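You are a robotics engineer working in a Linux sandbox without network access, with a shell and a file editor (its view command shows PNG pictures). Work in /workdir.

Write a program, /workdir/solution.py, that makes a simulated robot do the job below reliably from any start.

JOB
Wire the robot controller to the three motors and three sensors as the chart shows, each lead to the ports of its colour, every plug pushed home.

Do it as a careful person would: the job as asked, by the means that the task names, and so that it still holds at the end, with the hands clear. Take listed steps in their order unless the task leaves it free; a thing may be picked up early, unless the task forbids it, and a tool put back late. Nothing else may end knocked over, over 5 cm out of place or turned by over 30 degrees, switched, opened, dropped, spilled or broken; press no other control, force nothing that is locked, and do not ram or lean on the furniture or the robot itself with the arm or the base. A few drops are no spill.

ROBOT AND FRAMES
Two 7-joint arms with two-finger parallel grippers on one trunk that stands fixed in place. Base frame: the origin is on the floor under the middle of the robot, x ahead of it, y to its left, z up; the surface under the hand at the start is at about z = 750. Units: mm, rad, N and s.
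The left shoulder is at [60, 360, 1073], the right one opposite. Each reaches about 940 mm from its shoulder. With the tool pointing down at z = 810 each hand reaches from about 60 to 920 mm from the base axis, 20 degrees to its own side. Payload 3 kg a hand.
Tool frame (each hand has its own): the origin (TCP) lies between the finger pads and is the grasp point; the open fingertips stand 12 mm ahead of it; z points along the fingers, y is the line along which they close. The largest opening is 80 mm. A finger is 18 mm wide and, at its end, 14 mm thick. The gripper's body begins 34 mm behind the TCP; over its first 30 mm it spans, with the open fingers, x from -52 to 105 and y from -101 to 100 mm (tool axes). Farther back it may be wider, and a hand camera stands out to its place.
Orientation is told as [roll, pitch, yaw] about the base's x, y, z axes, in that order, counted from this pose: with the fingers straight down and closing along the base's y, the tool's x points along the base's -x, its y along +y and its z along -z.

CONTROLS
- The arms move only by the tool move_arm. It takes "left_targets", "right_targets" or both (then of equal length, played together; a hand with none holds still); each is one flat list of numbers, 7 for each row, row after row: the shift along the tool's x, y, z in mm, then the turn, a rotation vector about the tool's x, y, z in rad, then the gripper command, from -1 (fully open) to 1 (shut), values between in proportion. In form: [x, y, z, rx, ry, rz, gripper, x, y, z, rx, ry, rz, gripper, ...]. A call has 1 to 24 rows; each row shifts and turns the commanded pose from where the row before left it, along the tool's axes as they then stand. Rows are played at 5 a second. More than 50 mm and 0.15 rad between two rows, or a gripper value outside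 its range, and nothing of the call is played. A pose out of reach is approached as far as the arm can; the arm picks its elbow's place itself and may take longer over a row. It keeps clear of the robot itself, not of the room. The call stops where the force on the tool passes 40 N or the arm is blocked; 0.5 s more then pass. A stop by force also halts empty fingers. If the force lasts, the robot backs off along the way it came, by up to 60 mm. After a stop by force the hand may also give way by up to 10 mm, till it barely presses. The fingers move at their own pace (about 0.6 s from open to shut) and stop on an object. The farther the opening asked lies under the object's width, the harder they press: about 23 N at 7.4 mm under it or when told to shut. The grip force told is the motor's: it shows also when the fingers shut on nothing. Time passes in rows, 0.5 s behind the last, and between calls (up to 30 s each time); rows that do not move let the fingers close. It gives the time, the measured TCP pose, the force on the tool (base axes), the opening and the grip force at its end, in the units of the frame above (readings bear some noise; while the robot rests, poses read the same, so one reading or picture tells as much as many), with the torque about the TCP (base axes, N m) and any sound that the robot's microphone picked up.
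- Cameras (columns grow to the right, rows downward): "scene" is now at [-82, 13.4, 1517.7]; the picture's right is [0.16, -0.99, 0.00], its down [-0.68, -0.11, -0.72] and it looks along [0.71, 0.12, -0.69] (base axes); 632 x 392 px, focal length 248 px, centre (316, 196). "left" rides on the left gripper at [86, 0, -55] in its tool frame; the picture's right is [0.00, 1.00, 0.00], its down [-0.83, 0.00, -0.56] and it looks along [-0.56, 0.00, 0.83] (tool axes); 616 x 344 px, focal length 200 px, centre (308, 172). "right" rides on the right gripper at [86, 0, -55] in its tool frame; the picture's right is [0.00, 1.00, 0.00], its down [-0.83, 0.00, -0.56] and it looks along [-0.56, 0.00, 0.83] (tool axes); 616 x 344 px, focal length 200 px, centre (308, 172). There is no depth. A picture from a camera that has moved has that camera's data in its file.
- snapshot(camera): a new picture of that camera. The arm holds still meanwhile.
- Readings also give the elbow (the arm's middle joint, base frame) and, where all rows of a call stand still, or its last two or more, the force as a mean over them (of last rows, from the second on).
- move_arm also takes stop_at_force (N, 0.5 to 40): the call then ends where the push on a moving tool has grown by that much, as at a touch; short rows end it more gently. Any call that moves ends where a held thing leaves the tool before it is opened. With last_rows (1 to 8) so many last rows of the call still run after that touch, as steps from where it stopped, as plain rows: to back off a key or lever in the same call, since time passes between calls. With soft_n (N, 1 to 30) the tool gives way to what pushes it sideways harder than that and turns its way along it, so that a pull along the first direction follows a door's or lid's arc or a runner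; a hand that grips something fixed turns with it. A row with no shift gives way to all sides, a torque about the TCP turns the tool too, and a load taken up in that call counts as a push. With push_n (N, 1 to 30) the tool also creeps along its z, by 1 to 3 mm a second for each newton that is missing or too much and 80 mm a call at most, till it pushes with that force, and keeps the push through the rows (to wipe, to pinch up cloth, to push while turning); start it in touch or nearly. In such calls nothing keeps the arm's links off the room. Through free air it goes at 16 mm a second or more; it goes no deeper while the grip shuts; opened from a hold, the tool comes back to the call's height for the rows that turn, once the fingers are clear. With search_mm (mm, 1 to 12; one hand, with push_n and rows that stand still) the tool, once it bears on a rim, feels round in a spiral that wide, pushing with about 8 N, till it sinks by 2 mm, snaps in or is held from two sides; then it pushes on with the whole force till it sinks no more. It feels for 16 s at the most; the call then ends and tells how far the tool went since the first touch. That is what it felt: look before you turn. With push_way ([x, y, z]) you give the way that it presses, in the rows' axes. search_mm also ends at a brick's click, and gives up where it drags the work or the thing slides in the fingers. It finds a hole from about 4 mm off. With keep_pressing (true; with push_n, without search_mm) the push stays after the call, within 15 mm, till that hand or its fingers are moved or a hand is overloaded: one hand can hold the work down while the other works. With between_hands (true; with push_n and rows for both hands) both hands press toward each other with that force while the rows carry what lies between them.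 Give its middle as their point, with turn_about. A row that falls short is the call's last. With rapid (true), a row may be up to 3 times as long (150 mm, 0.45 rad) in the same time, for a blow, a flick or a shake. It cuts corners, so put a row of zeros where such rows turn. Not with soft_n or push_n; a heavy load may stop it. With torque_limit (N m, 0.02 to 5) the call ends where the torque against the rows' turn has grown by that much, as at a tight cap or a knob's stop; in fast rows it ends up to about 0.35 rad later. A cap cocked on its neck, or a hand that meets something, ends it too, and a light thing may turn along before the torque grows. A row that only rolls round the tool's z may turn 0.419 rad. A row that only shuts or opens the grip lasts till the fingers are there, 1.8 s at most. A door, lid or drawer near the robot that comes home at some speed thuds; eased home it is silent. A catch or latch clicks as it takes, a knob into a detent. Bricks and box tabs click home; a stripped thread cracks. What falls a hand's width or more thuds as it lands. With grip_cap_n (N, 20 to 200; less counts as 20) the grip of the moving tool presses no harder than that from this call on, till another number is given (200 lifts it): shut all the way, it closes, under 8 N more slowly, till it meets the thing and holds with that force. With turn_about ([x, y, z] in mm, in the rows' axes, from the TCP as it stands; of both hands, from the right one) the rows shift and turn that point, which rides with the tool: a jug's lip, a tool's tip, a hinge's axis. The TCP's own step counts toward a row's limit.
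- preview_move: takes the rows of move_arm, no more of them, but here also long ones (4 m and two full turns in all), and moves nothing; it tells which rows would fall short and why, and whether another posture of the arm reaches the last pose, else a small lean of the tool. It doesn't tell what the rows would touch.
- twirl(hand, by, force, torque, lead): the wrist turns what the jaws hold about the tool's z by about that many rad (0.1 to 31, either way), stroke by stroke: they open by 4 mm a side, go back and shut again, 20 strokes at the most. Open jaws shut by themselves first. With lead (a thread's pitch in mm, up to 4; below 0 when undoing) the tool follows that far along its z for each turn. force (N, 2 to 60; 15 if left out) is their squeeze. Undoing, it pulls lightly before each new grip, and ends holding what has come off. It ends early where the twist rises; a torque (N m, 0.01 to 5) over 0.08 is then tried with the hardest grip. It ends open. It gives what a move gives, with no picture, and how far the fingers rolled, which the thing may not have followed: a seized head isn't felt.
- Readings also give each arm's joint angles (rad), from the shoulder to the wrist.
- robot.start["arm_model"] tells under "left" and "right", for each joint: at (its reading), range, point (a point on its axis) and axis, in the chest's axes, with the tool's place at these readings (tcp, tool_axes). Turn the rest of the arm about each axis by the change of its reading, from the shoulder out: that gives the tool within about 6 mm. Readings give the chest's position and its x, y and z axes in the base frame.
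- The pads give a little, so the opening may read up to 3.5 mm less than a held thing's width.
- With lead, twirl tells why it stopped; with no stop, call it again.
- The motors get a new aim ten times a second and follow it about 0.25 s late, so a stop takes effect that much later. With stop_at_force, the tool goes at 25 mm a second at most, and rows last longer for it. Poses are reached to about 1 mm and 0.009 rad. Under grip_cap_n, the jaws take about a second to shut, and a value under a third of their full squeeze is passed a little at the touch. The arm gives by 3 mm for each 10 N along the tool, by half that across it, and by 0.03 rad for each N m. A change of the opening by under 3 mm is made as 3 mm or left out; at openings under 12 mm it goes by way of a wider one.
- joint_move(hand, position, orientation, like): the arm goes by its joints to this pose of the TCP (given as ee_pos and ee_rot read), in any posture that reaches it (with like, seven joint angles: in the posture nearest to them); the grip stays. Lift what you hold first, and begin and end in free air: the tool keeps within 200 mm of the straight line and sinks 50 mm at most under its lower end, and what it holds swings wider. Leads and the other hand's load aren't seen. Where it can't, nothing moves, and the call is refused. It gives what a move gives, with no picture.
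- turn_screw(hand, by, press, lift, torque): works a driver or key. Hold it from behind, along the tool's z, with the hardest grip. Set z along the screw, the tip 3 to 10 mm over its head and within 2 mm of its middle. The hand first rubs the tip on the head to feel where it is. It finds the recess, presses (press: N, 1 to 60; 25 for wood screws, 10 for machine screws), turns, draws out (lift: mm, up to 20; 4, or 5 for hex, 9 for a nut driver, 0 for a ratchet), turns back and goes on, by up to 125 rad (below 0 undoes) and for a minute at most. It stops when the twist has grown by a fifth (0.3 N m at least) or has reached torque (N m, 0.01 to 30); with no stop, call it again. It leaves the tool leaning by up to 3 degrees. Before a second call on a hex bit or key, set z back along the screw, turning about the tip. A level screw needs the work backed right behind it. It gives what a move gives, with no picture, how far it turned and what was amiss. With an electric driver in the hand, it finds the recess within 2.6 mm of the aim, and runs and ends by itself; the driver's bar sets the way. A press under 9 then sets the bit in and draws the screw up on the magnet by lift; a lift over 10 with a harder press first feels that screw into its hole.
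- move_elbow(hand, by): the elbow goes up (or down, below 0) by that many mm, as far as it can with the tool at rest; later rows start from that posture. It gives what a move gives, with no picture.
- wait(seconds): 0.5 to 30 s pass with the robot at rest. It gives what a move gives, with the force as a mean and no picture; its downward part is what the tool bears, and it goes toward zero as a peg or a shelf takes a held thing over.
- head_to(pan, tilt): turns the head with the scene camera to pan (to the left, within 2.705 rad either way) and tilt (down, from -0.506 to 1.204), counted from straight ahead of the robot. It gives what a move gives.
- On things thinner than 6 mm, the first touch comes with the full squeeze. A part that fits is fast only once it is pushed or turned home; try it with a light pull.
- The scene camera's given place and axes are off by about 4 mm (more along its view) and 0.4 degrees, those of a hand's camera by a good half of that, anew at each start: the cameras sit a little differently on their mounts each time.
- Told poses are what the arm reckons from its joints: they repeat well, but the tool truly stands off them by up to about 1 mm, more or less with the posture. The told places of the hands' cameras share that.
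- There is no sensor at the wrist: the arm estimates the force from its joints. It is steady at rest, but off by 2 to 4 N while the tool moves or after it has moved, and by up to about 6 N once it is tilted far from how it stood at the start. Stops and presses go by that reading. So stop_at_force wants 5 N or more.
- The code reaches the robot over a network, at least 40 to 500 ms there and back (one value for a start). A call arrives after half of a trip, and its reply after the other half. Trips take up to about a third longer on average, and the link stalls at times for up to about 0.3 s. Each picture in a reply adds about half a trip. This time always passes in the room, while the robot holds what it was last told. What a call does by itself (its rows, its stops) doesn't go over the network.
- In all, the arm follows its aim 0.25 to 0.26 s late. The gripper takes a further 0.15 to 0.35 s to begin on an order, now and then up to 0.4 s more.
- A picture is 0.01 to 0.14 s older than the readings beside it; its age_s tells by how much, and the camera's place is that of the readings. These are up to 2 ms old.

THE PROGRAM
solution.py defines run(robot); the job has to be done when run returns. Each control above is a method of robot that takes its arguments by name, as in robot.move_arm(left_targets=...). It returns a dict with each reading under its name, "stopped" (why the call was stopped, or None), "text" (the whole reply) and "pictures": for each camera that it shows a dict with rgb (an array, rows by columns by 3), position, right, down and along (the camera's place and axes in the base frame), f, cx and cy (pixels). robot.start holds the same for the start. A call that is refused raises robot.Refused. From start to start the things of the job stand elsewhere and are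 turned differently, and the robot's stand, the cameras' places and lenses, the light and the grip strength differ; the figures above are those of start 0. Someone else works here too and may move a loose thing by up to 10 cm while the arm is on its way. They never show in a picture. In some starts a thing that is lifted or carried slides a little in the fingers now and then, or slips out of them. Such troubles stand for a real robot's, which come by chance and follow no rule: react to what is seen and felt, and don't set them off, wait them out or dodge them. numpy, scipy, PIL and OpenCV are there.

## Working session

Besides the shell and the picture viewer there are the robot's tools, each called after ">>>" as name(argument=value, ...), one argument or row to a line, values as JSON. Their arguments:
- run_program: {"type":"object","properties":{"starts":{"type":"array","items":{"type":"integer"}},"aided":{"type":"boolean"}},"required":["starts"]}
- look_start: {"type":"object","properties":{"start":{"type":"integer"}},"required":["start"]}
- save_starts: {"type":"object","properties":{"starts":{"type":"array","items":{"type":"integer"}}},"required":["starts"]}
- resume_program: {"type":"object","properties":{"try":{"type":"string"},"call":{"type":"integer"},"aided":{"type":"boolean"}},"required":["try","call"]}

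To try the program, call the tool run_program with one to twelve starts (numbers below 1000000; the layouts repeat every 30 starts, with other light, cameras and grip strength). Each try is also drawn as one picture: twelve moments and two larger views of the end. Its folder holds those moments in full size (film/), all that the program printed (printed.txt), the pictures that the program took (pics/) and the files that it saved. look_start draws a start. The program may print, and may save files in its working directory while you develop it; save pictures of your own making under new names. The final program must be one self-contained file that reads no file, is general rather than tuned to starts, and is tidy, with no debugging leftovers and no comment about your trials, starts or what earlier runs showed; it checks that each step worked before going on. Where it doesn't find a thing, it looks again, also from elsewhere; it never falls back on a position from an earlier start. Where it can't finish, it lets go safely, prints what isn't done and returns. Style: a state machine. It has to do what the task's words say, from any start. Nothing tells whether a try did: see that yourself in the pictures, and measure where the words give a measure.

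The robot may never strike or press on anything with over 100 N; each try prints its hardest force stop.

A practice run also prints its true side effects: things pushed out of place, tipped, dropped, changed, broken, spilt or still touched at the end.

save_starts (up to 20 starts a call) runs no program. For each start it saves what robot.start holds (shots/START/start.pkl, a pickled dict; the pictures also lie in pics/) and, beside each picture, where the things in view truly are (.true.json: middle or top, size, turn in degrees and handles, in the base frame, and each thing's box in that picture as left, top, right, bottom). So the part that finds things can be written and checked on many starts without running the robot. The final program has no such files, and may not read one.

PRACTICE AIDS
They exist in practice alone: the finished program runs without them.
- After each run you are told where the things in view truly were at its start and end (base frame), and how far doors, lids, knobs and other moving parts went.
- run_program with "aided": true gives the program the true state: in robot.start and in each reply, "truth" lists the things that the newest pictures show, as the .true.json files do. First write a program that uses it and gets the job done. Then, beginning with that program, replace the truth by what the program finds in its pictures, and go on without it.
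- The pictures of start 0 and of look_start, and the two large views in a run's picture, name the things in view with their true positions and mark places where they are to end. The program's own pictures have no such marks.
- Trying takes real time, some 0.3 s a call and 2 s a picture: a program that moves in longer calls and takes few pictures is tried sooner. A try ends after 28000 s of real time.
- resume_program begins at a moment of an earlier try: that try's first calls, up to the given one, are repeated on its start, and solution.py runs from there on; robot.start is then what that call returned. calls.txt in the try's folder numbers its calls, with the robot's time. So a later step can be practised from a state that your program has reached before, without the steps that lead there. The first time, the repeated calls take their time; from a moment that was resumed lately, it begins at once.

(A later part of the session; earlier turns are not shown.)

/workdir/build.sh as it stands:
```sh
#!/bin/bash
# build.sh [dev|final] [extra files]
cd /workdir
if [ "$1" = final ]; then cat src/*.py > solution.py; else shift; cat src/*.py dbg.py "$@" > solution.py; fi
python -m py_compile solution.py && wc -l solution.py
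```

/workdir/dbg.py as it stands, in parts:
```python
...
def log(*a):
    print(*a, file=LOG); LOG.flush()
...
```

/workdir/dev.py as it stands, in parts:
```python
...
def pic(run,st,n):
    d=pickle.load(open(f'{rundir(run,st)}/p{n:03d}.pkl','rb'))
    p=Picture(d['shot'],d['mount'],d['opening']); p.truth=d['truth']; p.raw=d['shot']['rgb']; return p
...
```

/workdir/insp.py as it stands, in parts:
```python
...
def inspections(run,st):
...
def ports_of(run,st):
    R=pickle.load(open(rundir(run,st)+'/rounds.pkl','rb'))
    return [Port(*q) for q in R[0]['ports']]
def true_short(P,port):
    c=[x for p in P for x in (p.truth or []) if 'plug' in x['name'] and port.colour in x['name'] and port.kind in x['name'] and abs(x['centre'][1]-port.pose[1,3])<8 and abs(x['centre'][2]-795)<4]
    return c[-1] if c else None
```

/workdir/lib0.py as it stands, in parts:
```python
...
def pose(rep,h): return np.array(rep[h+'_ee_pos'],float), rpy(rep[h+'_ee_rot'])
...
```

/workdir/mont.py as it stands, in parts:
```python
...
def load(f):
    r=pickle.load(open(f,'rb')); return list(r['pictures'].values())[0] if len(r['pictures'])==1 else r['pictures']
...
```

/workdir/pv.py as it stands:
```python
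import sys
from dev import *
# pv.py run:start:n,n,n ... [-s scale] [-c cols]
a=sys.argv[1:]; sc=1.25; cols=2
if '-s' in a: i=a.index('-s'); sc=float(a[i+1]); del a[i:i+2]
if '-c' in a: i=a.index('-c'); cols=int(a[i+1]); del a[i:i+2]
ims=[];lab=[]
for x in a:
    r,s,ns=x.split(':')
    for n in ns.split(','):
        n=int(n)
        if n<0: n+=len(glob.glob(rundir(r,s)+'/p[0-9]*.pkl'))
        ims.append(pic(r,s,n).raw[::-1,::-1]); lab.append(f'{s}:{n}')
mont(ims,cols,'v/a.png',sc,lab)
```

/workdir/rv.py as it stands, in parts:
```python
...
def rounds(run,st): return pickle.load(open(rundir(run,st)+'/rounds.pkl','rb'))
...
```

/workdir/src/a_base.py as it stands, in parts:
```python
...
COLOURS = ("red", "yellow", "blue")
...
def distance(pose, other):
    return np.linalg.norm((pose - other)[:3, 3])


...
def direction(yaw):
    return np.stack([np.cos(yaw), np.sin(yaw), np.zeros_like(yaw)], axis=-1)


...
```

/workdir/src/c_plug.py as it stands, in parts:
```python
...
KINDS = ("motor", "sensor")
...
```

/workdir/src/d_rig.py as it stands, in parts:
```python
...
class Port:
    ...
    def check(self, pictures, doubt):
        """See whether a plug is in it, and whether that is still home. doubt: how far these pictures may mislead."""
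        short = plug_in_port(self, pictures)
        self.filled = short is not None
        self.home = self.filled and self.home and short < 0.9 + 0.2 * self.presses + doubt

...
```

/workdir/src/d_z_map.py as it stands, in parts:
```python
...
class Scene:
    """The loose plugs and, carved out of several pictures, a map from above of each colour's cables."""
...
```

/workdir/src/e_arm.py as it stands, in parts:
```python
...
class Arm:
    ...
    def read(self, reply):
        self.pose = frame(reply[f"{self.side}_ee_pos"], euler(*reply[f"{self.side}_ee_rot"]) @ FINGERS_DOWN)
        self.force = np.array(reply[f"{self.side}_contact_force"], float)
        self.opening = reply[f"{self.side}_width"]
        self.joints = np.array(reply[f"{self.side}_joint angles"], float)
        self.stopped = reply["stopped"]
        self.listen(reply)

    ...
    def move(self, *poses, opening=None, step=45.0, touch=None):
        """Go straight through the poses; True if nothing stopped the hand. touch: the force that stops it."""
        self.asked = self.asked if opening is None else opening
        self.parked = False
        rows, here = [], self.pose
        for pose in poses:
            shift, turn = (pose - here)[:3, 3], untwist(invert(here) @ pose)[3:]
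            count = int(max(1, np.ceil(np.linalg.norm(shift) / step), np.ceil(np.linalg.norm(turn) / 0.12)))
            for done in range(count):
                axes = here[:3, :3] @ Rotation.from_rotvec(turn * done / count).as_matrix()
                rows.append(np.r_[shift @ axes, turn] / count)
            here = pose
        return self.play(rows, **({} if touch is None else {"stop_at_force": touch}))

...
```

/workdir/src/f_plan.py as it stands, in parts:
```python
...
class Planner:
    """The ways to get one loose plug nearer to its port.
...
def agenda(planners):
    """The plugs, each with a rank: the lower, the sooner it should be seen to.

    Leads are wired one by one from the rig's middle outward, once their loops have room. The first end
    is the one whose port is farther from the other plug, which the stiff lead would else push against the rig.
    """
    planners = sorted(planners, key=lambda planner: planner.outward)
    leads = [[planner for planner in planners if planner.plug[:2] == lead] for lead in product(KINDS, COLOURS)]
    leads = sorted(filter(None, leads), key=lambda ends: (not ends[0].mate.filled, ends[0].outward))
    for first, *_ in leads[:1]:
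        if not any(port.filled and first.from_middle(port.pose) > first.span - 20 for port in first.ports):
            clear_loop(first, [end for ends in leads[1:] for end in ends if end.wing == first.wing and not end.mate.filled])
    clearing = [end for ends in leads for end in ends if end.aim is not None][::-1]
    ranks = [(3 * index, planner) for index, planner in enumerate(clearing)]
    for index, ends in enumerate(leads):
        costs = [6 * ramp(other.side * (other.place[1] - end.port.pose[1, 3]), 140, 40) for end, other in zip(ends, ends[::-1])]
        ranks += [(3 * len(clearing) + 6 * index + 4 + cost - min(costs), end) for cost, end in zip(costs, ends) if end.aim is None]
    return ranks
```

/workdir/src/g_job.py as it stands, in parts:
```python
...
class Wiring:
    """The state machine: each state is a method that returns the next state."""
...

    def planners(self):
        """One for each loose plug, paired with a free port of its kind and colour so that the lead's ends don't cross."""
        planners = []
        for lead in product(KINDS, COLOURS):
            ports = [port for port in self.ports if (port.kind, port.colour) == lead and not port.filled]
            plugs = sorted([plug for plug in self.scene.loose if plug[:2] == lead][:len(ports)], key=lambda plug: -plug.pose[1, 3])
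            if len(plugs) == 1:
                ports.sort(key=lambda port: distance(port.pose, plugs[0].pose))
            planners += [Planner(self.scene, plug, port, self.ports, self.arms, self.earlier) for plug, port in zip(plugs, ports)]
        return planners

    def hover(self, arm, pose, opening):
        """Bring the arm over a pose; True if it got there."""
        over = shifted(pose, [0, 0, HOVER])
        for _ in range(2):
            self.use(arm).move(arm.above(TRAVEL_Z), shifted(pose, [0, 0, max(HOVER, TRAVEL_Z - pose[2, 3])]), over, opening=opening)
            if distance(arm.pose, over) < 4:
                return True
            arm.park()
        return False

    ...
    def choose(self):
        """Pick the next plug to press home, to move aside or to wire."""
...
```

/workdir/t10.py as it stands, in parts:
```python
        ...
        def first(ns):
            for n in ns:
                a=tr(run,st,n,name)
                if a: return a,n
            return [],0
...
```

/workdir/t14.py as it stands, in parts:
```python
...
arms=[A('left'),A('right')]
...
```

View /workdir/v/a.png

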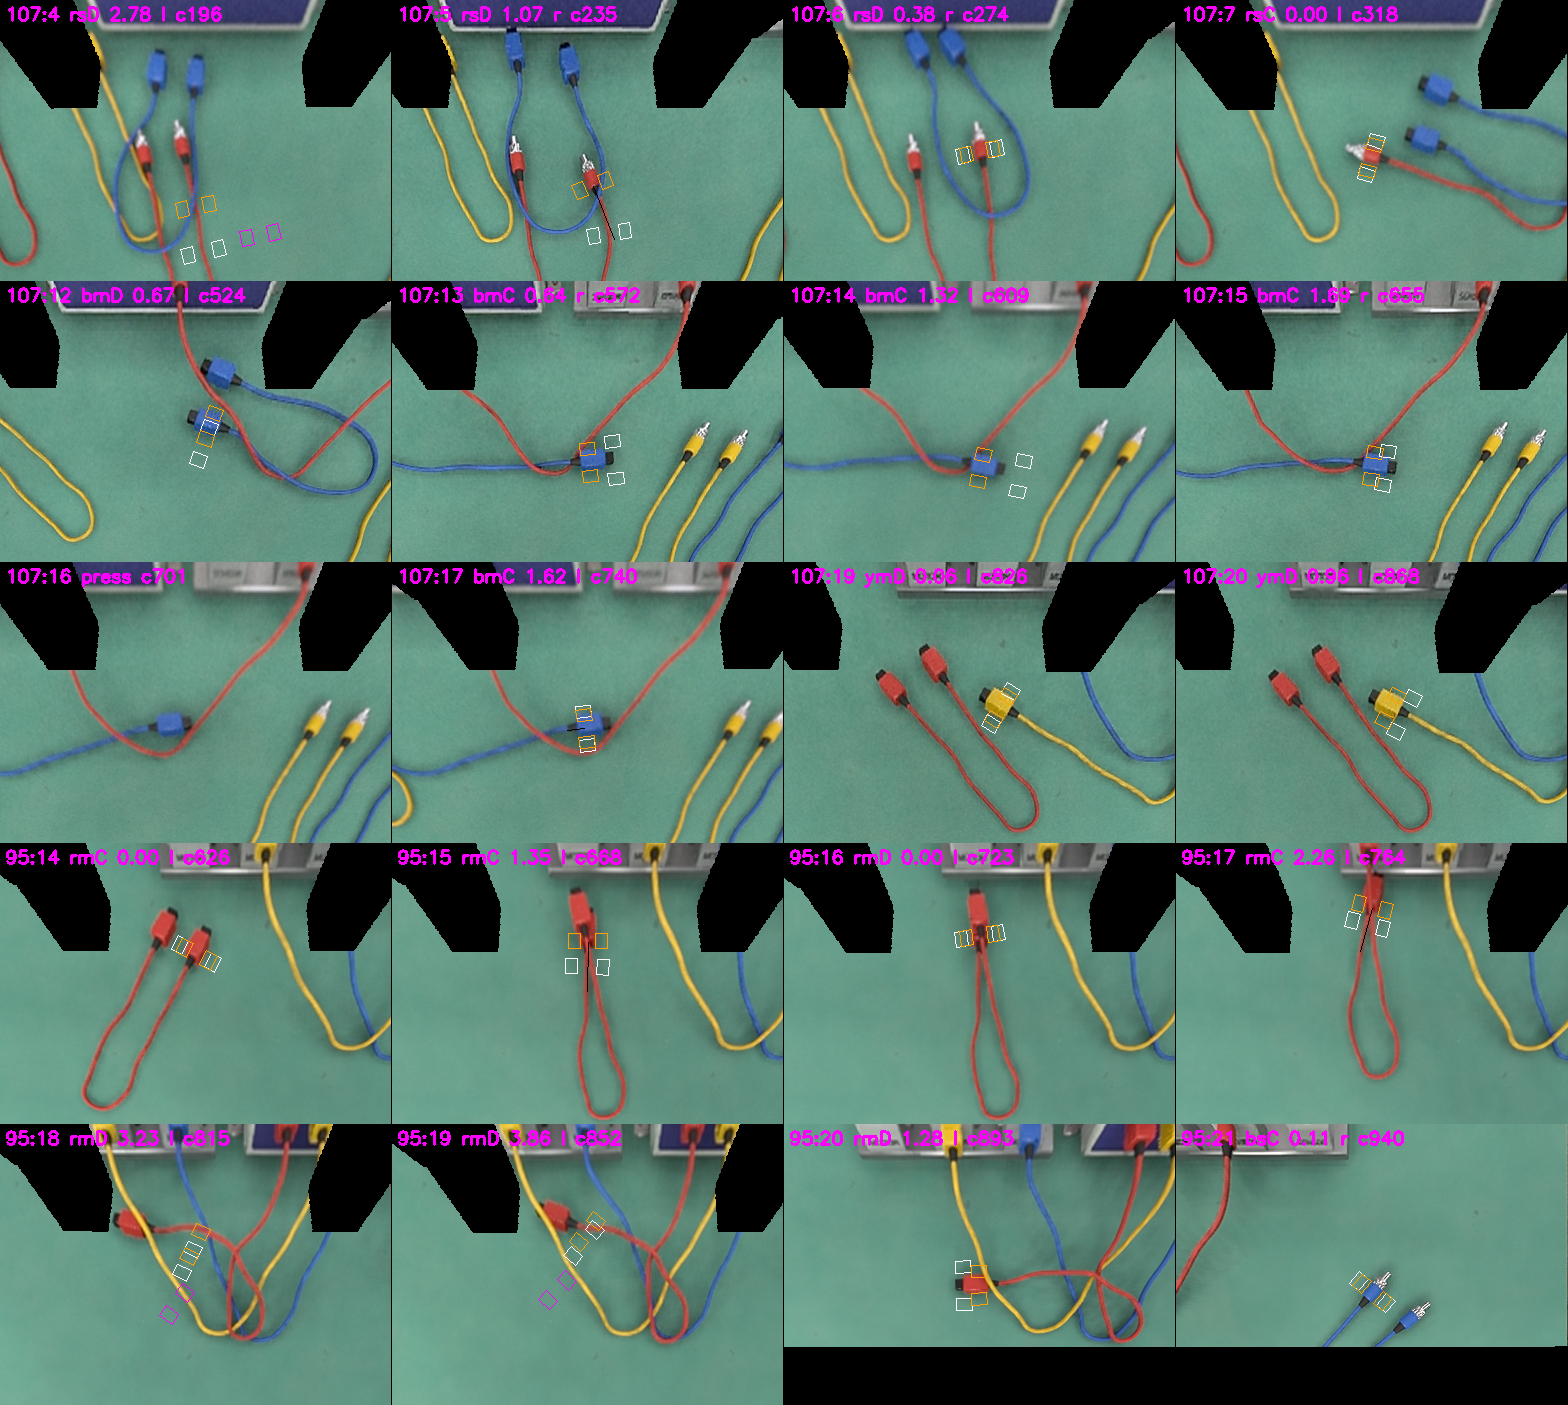

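```bash
cd /workdir; grep -n "plug rm\|option\|^APPROACH" runs/028_start95/log.txt | awk -F: '$1>900' | sed -n '1,200p' | grep -A14 "APPROACH call 626" | cut -c1-190; cat insp.py; python insp.py 28 2>&1 | tail -30
```

```text
929:APPROACH call 626 t 1194.8 rmC 0.00 l (703.8,442.3,765.5|r0 p-18 y-28) open 30.0 back 3 land 3 side -0 skew -0 ret 0
981:   plug rm (727.8,444.4,773.9|r2 p-2 y13) 0.52
982:   plug rm (724.9,438.1,757.8|r1 p1 y-0) 0.35
986:   option 4.0 rmC 1.35 l (718.9,438.2,765.6|r0 p-18 y-0) open 23.0 back 6 land 36 side 1 skew 0 ret 59
987:APPROACH call 668 t 1291.1 rmC 1.35 l (718.9,438.2,765.6|r0 p-18 y-0) open 23.0 back 6 land 36 side 1 skew 0 ret 59
1042:   plug rm (728.4,439.6,773.4|r1 p-2 y9) 0.54
1055:   plug rm (728.2,439.6,773.6|r1 p-1 y9) 0.54
1059:   option 4.0 rmD 0.00 l (725.3,439.1,781.5|r0 p-18 y9) open 30.0 back 3 land 3 side 0 skew 0 ret 0
1060:APPROACH call 723 t 1423.8 rmD 0.00 l (725.3,439.1,781.5|r0 p-18 y9) open 30.0 back 3 land 3 side 0 skew 0 ret 0
1113:   plug rm (767.5,445.5,757.6|r4 p0 y-15) 0.41
1117:   option 4.0 rmC 2.26 l (758.8,447.8,770.3|r-0 p-25 y-15) open 23.0 back 9 land 30 side 0 skew -0 ret 53
1118:APPROACH call 764 t 1493.2 rmC 2.26 l (758.8,447.8,770.3|r-0 p-25 y-15) open 23.0 back 9 land 30 side 0 skew -0 ret 53
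1181:   plug rm (711.5,351.3,759.1|r-1 p3 y73) 0.62
1185:   option 4.0 rmD 3.23 l (693.5,282.0,763.2|r0 p-3 y65) open 16 back 72 land 68 side 19 skew -8 ret 0 goal (623.1,303.4,763.2|r0 p-3 y55)
1186:APPROACH call 815 t 1583.2 rmD 3.23 l (693.5,282.0,763.2|r0 p-3 y65) open 16 back 72 land 68 side 19 skew -8 ret 0 goal (623.1,303.4,763.2|r0 p-3 y55)
from dev import *
def inspections(run,st):
    out=[];state=None
    for l in open(rundir(run,st)+'/log.txt'):
        m=re.match(r'([A-Z_]+) call (\d+)',l)
        if m:
            state=m.group(1)
            if state=='INSPECT': out.append([])
        m=re.match(r'     pic (\d+)',l)
        if m and state=='INSPECT': out[-1].append(int(m.group(1)))
    return out
def ports_of(run,st):
    R=pickle.load(open(rundir(run,st)+'/rounds.pkl','rb'))
    return [Port(*q) for q in R[0]['ports']]
def true_short(P,port):
    c=[x for p in P for x in (p.truth or []) if 'plug' in x['name'] and port.colour in x['name'] and port.kind in x['name'] and abs(x['centre'][1]-port.pose[1,3])<8 and abs(x['centre'][2]-795)<4]
    return c[-1] if c else None
```

```bash
cd /workdir; python pv.py 28:95:254,256
```

```text
(no output)
```

View /workdir/v/a.png

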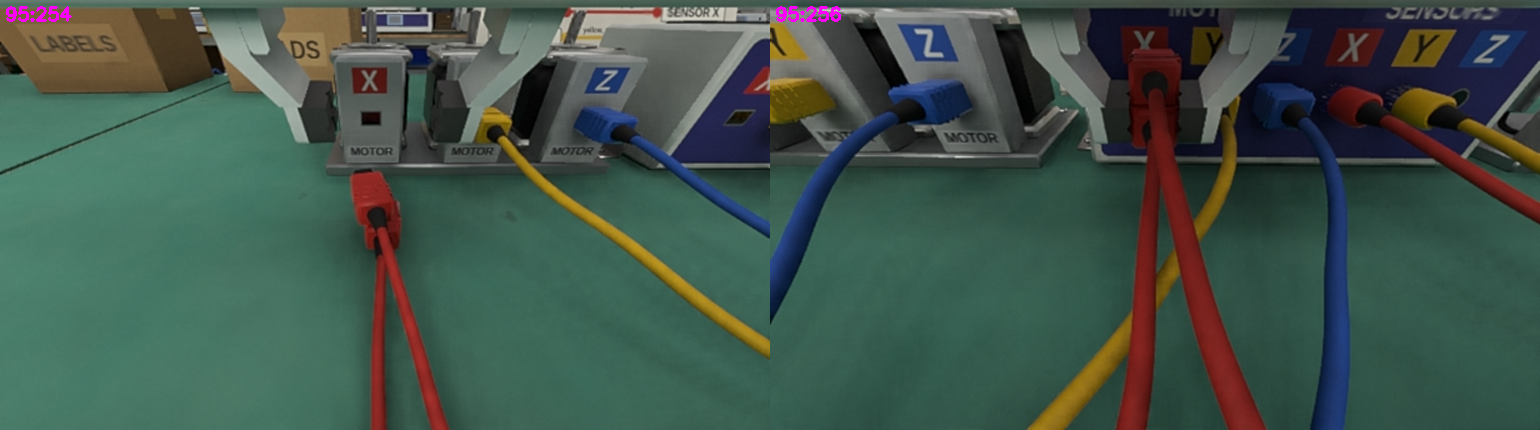

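```bash
cd /workdir; cat > t25.py <<'E'
import sys,os
from insp import *
for d in sorted(glob.glob(f'runs/{int(sys.argv[1]):03d}_start*')):
    st=d.split('start')[1]; ports=ports_of(sys.argv[1],st)
    reads=[eval(l[11:]) for l in open(d+'/log.txt') if l.startswith('   inspect')]
    for nums,rd in zip(inspections(sys.argv[1],st),reads):
        T=[type('P',(),dict(truth=pickle.load(open(f'{d}/p{n:03d}.pkl','rb'))['truth'])) for n in nums]
        tr=[true_short(T,p) for p in ports]; home=round((ports[0].pose[0,3]-16-30)/50)*50+30
        print(st,' '.join(f"{r if r is not None else 99:4.1f}/{'?' if t is None else int(home-t['centre'][0])}" for r,t in zip(rd,tr)))
E
python t25.py 28; python t25.py 27 2>&1 | tail -14
```

```text
103  0.1/0 -0.0/0 -0.0/0 -0.3/0 -0.2/0  0.4/0  0.2/0 -0.0/0  0.1/? -0.4/0 -0.2/0 -0.3/?
107 -0.0/0 -0.4/0 -0.0/0 -0.3/0  0.2/0 -0.1/0  1.8/1 -0.1/0  0.1/?  0.2/0  0.8/0  0.1/?
107  0.0/0 -0.3/0 -0.2/0  0.3/0  0.0/0  0.1/0  0.6/0  0.0/0  0.0/? -0.1/0  0.3/0 -1.2/?
110  0.2/0  0.2/0  0.2/0  0.1/0  0.5/0  1.0/0  0.3/-1  0.2/0  0.3/? -0.2/0  0.2/0  0.0/?
110  0.2/0  0.3/0  0.1/0 -0.0/0  0.2/0  0.9/0  0.1/-1  0.5/0  0.3/?  0.1/0  0.0/0 -0.4/?
111 -0.1/0 -0.4/0  0.1/0 -0.3/0  1.4/1  0.2/0 -0.2/0 -0.1/0 -0.2/? -0.2/0 -0.1/0 -0.5/?
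111 -0.1/0 -0.5/0 -0.1/0 -0.3/0  0.0/0 -0.0/0 -0.1/0 -0.0/0 -0.3/? -0.1/0  0.0/0 -0.3/?
112  0.2/0  0.1/0  0.0/0 -0.6/0 -0.6/0  0.1/0 -0.1/0 -0.0/0  0.1/0  0.1/0  0.2/0  0.4/?
114  0.0/0 -0.3/0  0.3/0  0.2/0 -0.0/0  0.4/0  0.2/0  0.0/0  0.1/0 -0.6/0 -0.2/0 -0.4/?
139  0.1/0 -0.0/0 -0.2/0 -0.5/0 -0.4/0  0.5/0  0.2/0  0.1/0  0.1/? -0.6/0 -0.1/0 -0.5/?
90  0.3/0  0.2/0  0.0/0 -0.2/0  0.1/0 -0.2/0 -0.3/0 -0.2/0 -0.3/? -0.4/0  0.0/0 -0.1/?
92  0.2/0 -0.1/0  0.1/0  2.0/0 -0.0/0  0.9/1 -2.4/0 -0.0/0  0.1/0 -0.8/0  0.3/0 -0.1/?
92  0.2/0  0.1/0  0.1/0 -0.2/0 -0.0/0  1.2/1 -0.0/0  0.1/0  0.2/0 -0.7/0  0.2/0 -0.2/?
92  0.2/0  0.2/0 -0.2/0 -0.1/0  0.2/0  0.7/0 -0.1/0  0.4/0  0.4/0 -0.9/0  0.3/0 -0.3/0
95  0.1/0  2.9/3  0.4/0  0.7/0  0.3/0 -0.6/0  0.8/0  0.5/0  0.4/? -0.5/0 -0.0/0 -0.4/?
95  0.1/0  0.2/0  0.3/0  0.8/0  0.5/0  0.6/0  0.0/0  0.2/0  0.5/? -0.3/0 -0.1/0 -0.6/?
96  0.3/0  0.1/0 -0.1/0 -0.3/0 -0.2/0  0.2/0 -0.3/0  0.2/0 -0.2/?  0.3/0  0.4/0 -0.1/?
98  0.1/0 -0.3/0 -0.1/0  0.1/0  0.5/0  2.1/1 -0.3/0  0.5/0  0.1/0  0.1/0  0.4/0  0.4/?
98 -0.0/0 -0.3/0 -0.1/0  0.6/0  0.3/0  0.7/0  0.1/0  0.2/0  0.3/0 -0.3/0  0.5/0  0.3/?
100 -0.1/0 -0.3/0 -0.2/0 -0.0/0  0.2/0  0.4/0 -0.1/0  0.2/0  0.1/? -0.3/0 -0.5/0 -0.8/?
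104 -0.3/0 -0.6/0 -0.2/0 -0.5/0 -0.4/0 -0.2/0 -0.1/0 -0.2/0 -0.1/0 -0.6/0 -0.2/0 -0.4/?
109  0.0/0  0.2/0  0.0/0  0.1/0  0.3/0  0.4/0  0.7/0  0.1/0  0.1/0 -0.2/0  1.1/1 -0.0/?
109  0.2/0  0.2/0  0.1/0  0.0/0  0.2/0  0.5/0  0.4/0  0.1/0  0.2/0 -0.2/0  0.1/0 -0.1/?
73 -0.2/0 -0.1/0 -0.2/0  0.1/0  0.1/0  0.5/0  0.2/0  0.2/0  0.3/?  0.5/0 -0.9/0 -1.3/?
80  0.0/0 -0.3/0 -0.3/0  0.5/0  0.2/0  0.4/0  0.4/0  0.1/0  0.4/? -1.1/0 -0.1/0 -0.6/?
81  0.2/0  0.3/0  0.0/0 -0.2/0  0.6/0  0.3/0  0.5/0  0.6/0  0.1/0 -0.5/0  0.3/0 -0.6/0
82 -0.2/0 -0.3/0 -0.1/0 -0.1/0  0.0/0  0.3/0  0.3/0  0.1/0 -0.0/? -0.3/0  0.1/0 -0.1/?
83 -0.1/0 -0.5/0 -0.2/0  0.4/0 -0.1/0 -0.0/0 -0.5/0 -0.1/0 -0.2/? -0.0/0  0.1/0  0.0/?
84 -0.2/0 -0.5/0 -0.2/0 -0.1/0 -0.0/0 -0.1/0 -0.0/0 -0.1/0  0.0/? -0.4/0  0.0/0 -0.3/?
87 -0.1/0 -0.1/0 -0.3/0  0.4/0  0.0/0  0.2/0  0.2/0  0.2/0  0.1/? -0.3/0  0.1/0 -0.6/?
89  0.1/0 -0.3/0 -0.3/0  0.1/0  0.1/0 -0.1/0  0.2/0  0.1/0  0.4/? -0.4/0 -0.2/0 -0.4/?
```

```bash
cd /workdir; python - <<'E'
p='src/g_job.py'; s=open(p).read()
old=s[s.index('    def planners(self):'):s.index('    def hover(self')]
new='''    def planners(self):
        """One for each loose plug, paired with a free port of its kind and colour so that the lead's ends don't cross.

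        A plug that lies on top of its fellow, or may hide it, gets the farther port, which is wired first.
        """
        planners = []
        for lead in product(KINDS, COLOURS):
            ports = [port for port in self.ports if (port.kind, port.colour) == lead and not port.filled]
            plugs = [plug for plug in self.scene.loose if plug[:2] == lead][:len(ports)]
            if plugs:
                ports.sort(key=lambda port: -distance(port.pose, plugs[0].pose))
                toward = np.sign((ports[0].pose - ports[-1].pose)[1, 3])
                plugs.sort(key=lambda plug: -toward * plug.pose[1, 3] - 1.5 * plug.pose[2, 3])
            planners += [Planner(self.scene, plug, port, self.ports, self.arms, self.earlier) for plug, port in zip(plugs, ports)]
        return planners

'''
s=s.replace(old,new); open(p,'w').write(s)
p='src/e_arm.py'; s=open(p).read()
s=s.replace("np.ceil(np.linalg.norm(turn) / 0.12)","np.ceil(np.linalg.norm(turn) / min(0.12, 0.015 * step))"); open(p,'w').write(s)
p='src/d_rig.py'; s=open(p).read()
s=s.replace("self.home and short < 0.9 + 0.2 * self.presses + doubt","self.home and -2 - doubt < short < 0.9 + 0.2 * self.presses + doubt"); open(p,'w').write(s)
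E
cat > t26.py <<'E'
import sys
from dev import *
from t14 import arms
from rv import rounds
nm=lambda p:f"{p.colour[0]}{p.kind[0]}{'DC'[p.on_controller]}"
for spec in sys.argv[1:]:
    run,st,ks=spec.split(':'); R=rounds(run,st)
    for k in map(int,ks.split(',')):
        r=R[k]; W=Wiring.__new__(Wiring); W.arms=arms; W.arm=arms[0]; W.earlier=[]; W.searches=0
        W.ports=[Port(*p,filled=f,home=f) for p,f in zip(r['ports'],r['filled'])]
        W.scene=Scene([pic(run,st,n) for n in r['pics']],W.ports); W.choose()
        print(st,k,nm(W.port),W.plan.plug.pose[:3,3],round(W.plan.cost,2),'MV' if W.plan.goal is not None else '', '| was',r['text'][:40])
E
python t26.py 28:95:14,15,16 28:107:6,12 28:92:9,10,11; python rv.py 28:92:6-16 28:111:12-14 28:90:12-14 28:112:14,15,16 -c 4 -z 0.85
```

```text
95 14 rmC [706.47 440.86 757.81] 0.0  | was rmC 0.00 l (703.8,442.3,765.5|r0 p-18 y-
95 15 rmC [727.8  444.42 773.85] 0.2  | was rmC 1.35 l (718.9,438.2,765.6|r0 p-18 y-
95 16 rmC [728.23 439.63 773.64] 0.0  | was rmD 0.00 l (725.3,439.1,781.5|r0 p-18 y9
107 6 rsD [607.85  21.55 757.35] 0.03  | was rsD 0.38 r (604.9,20.9,765.4|r0 p-18 y12
107 12 bmD [614.5   -0.29 757.1 ] 0.67  | was bmD 0.67 l (613.5,-3.1,765.4|r0 p-18 y71
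92 9 ysD [ 663.38 -267.94  757.4 ] 2.22 MV | was ysD 2.27 r (658.1,-244.5,763.7|r0 p-3 y-
92 10 ysC [767.92  14.38 759.57] 8.61 MV | was ysC 8.61 r (703.9,45.9,763.2|r-0 p-3 y-1
92 11 ysD [ 614.67 -224.67  756.24] 2.51 MV | was ysD 2.83 r (567.0,-219.0,763.7|r0 p-3 y-
```

View /workdir/v/a.png

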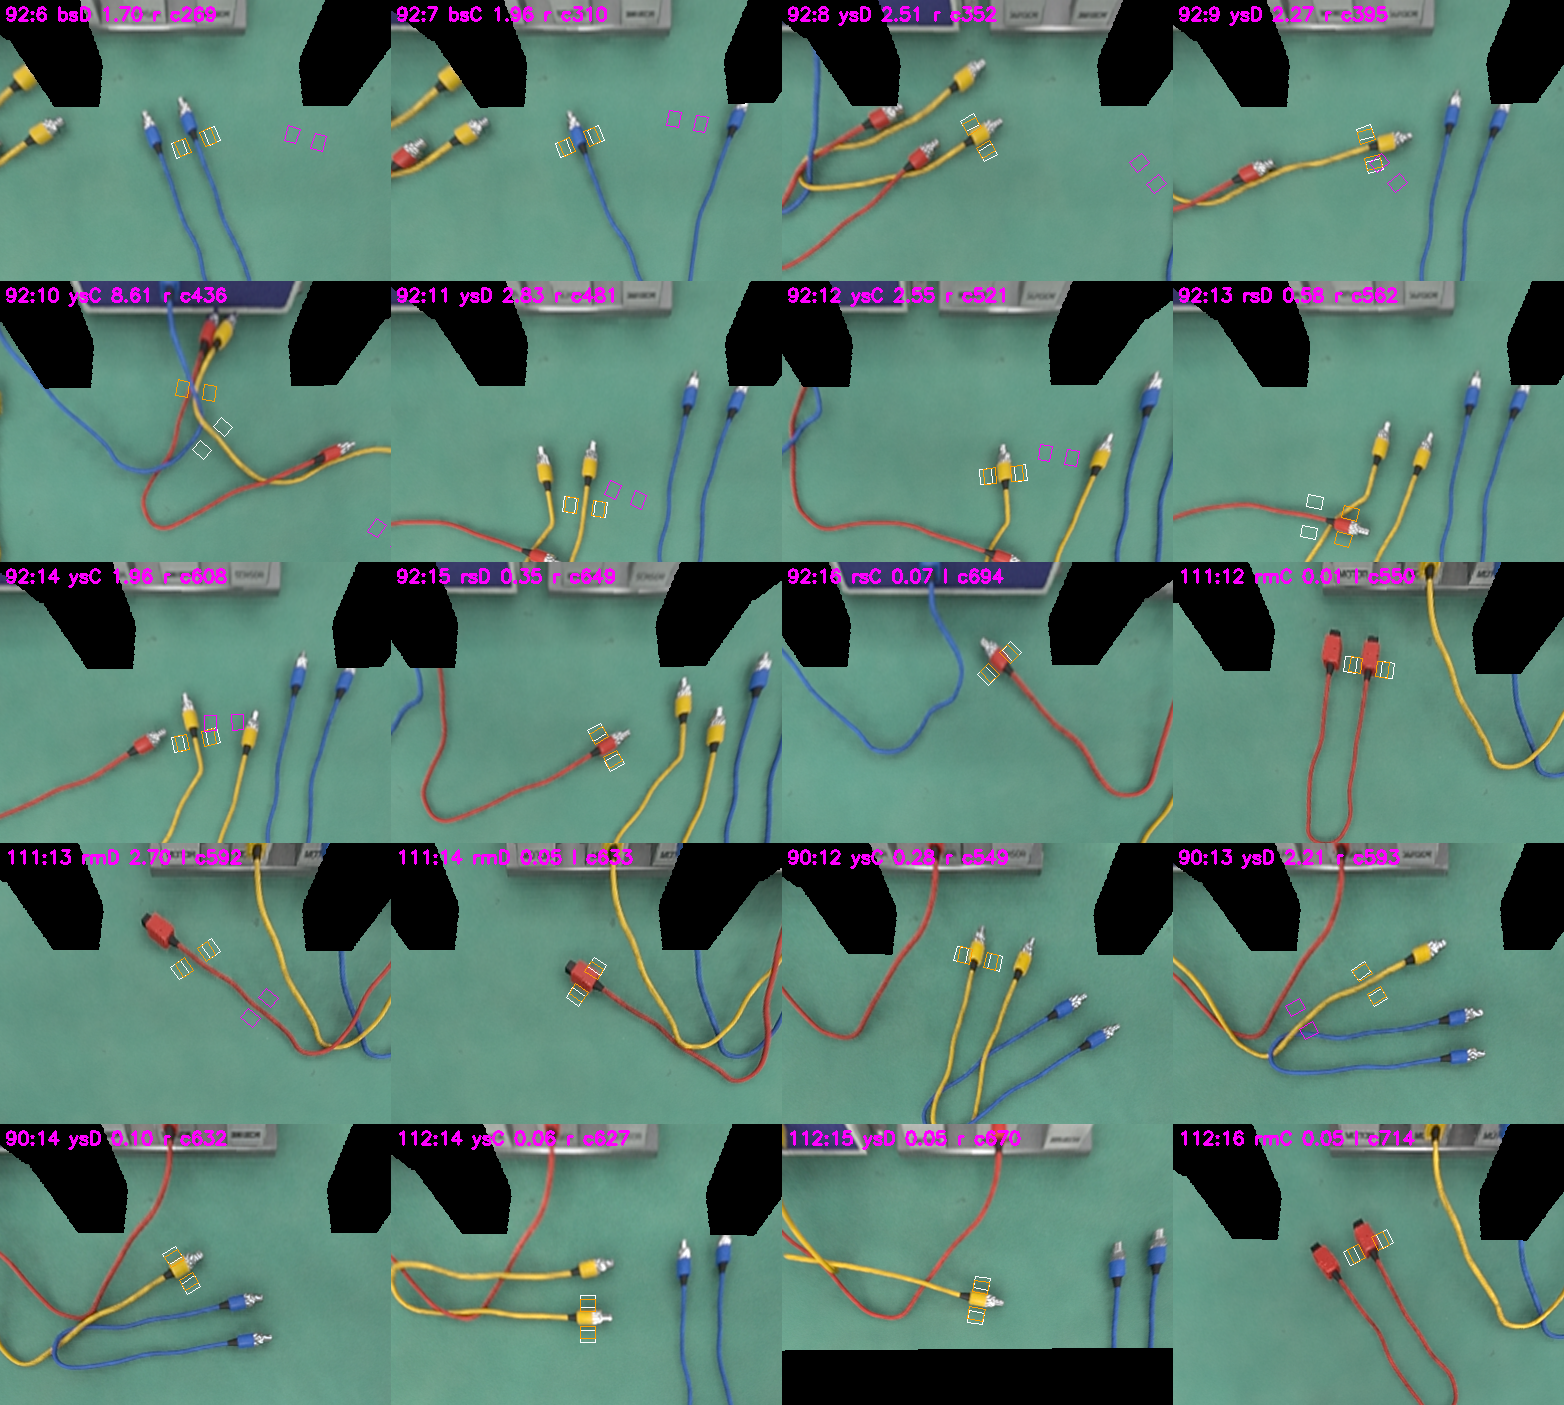

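```bash
cd /workdir; python - <<'E'
p='src/g_job.py'; s=open(p).read()
s=s.replace('''                toward = np.sign((ports[0].pose - ports[-1].pose)[1, 3])
                plugs.sort(key=lambda plug: -toward * plug.pose[1, 3] - 1.5 * plug.pose[2, 3])
''','''                x, y, _ = sum(plug.pose[:3, 0] for plug in plugs)
                toward = np.sign((ports[0].pose - ports[-1].pose)[1, 3]) * direction(np.arctan2(y, x + 0.5) + np.pi / 2)
                plugs.sort(key=lambda plug: -plug.pose[:3, 3] @ (toward + [0, 0, 1.5]))
''')
open(p,'w').write(s)
p='src/f_plan.py'; s=open(p).read()
s=s.replace("planners = sorted(planners, key=lambda planner: planner.outward)","planners = sorted(planners, key=lambda planner: not planner.port.on_controller)")
s=s.replace("(not ends[0].mate.filled, ends[0].outward)","(not ends[0].mate.filled, min(end.outward for end in ends))")
open(p,'w').write(s)
E
python t26.py 28:95:15,16 28:107:12 28:112:14 27:109:10; ./build.sh dev; cp -r src old/src_029; rm -rf runs/02[5-6]_start*/p[0-9]*.pkl
```

```text
95 15 rmC [727.8  444.42 773.85] 0.2  | was rmC 1.35 l (718.9,438.2,765.6|r0 p-18 y-
95 16 rmC [728.23 439.63 773.64] 0.0  | was rmD 0.00 l (725.3,439.1,781.5|r0 p-18 y9
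107 12 bmD [614.5   -0.29 757.1 ] 0.67  | was bmD 0.67 l (613.5,-3.1,765.4|r0 p-18 y71
112 14 ysC [ 658.52 -243.6   757.4 ] 0.3  | was ysC 0.06 r (602.2,-237.9,765.4|r0 p-18 y
109 10 ysC [ 747.52 -253.1   757.06] 0.0  | was ysC 0.05 r (744.6,-252.6,765.4|r-0 p-18 
1599 solution.py
```

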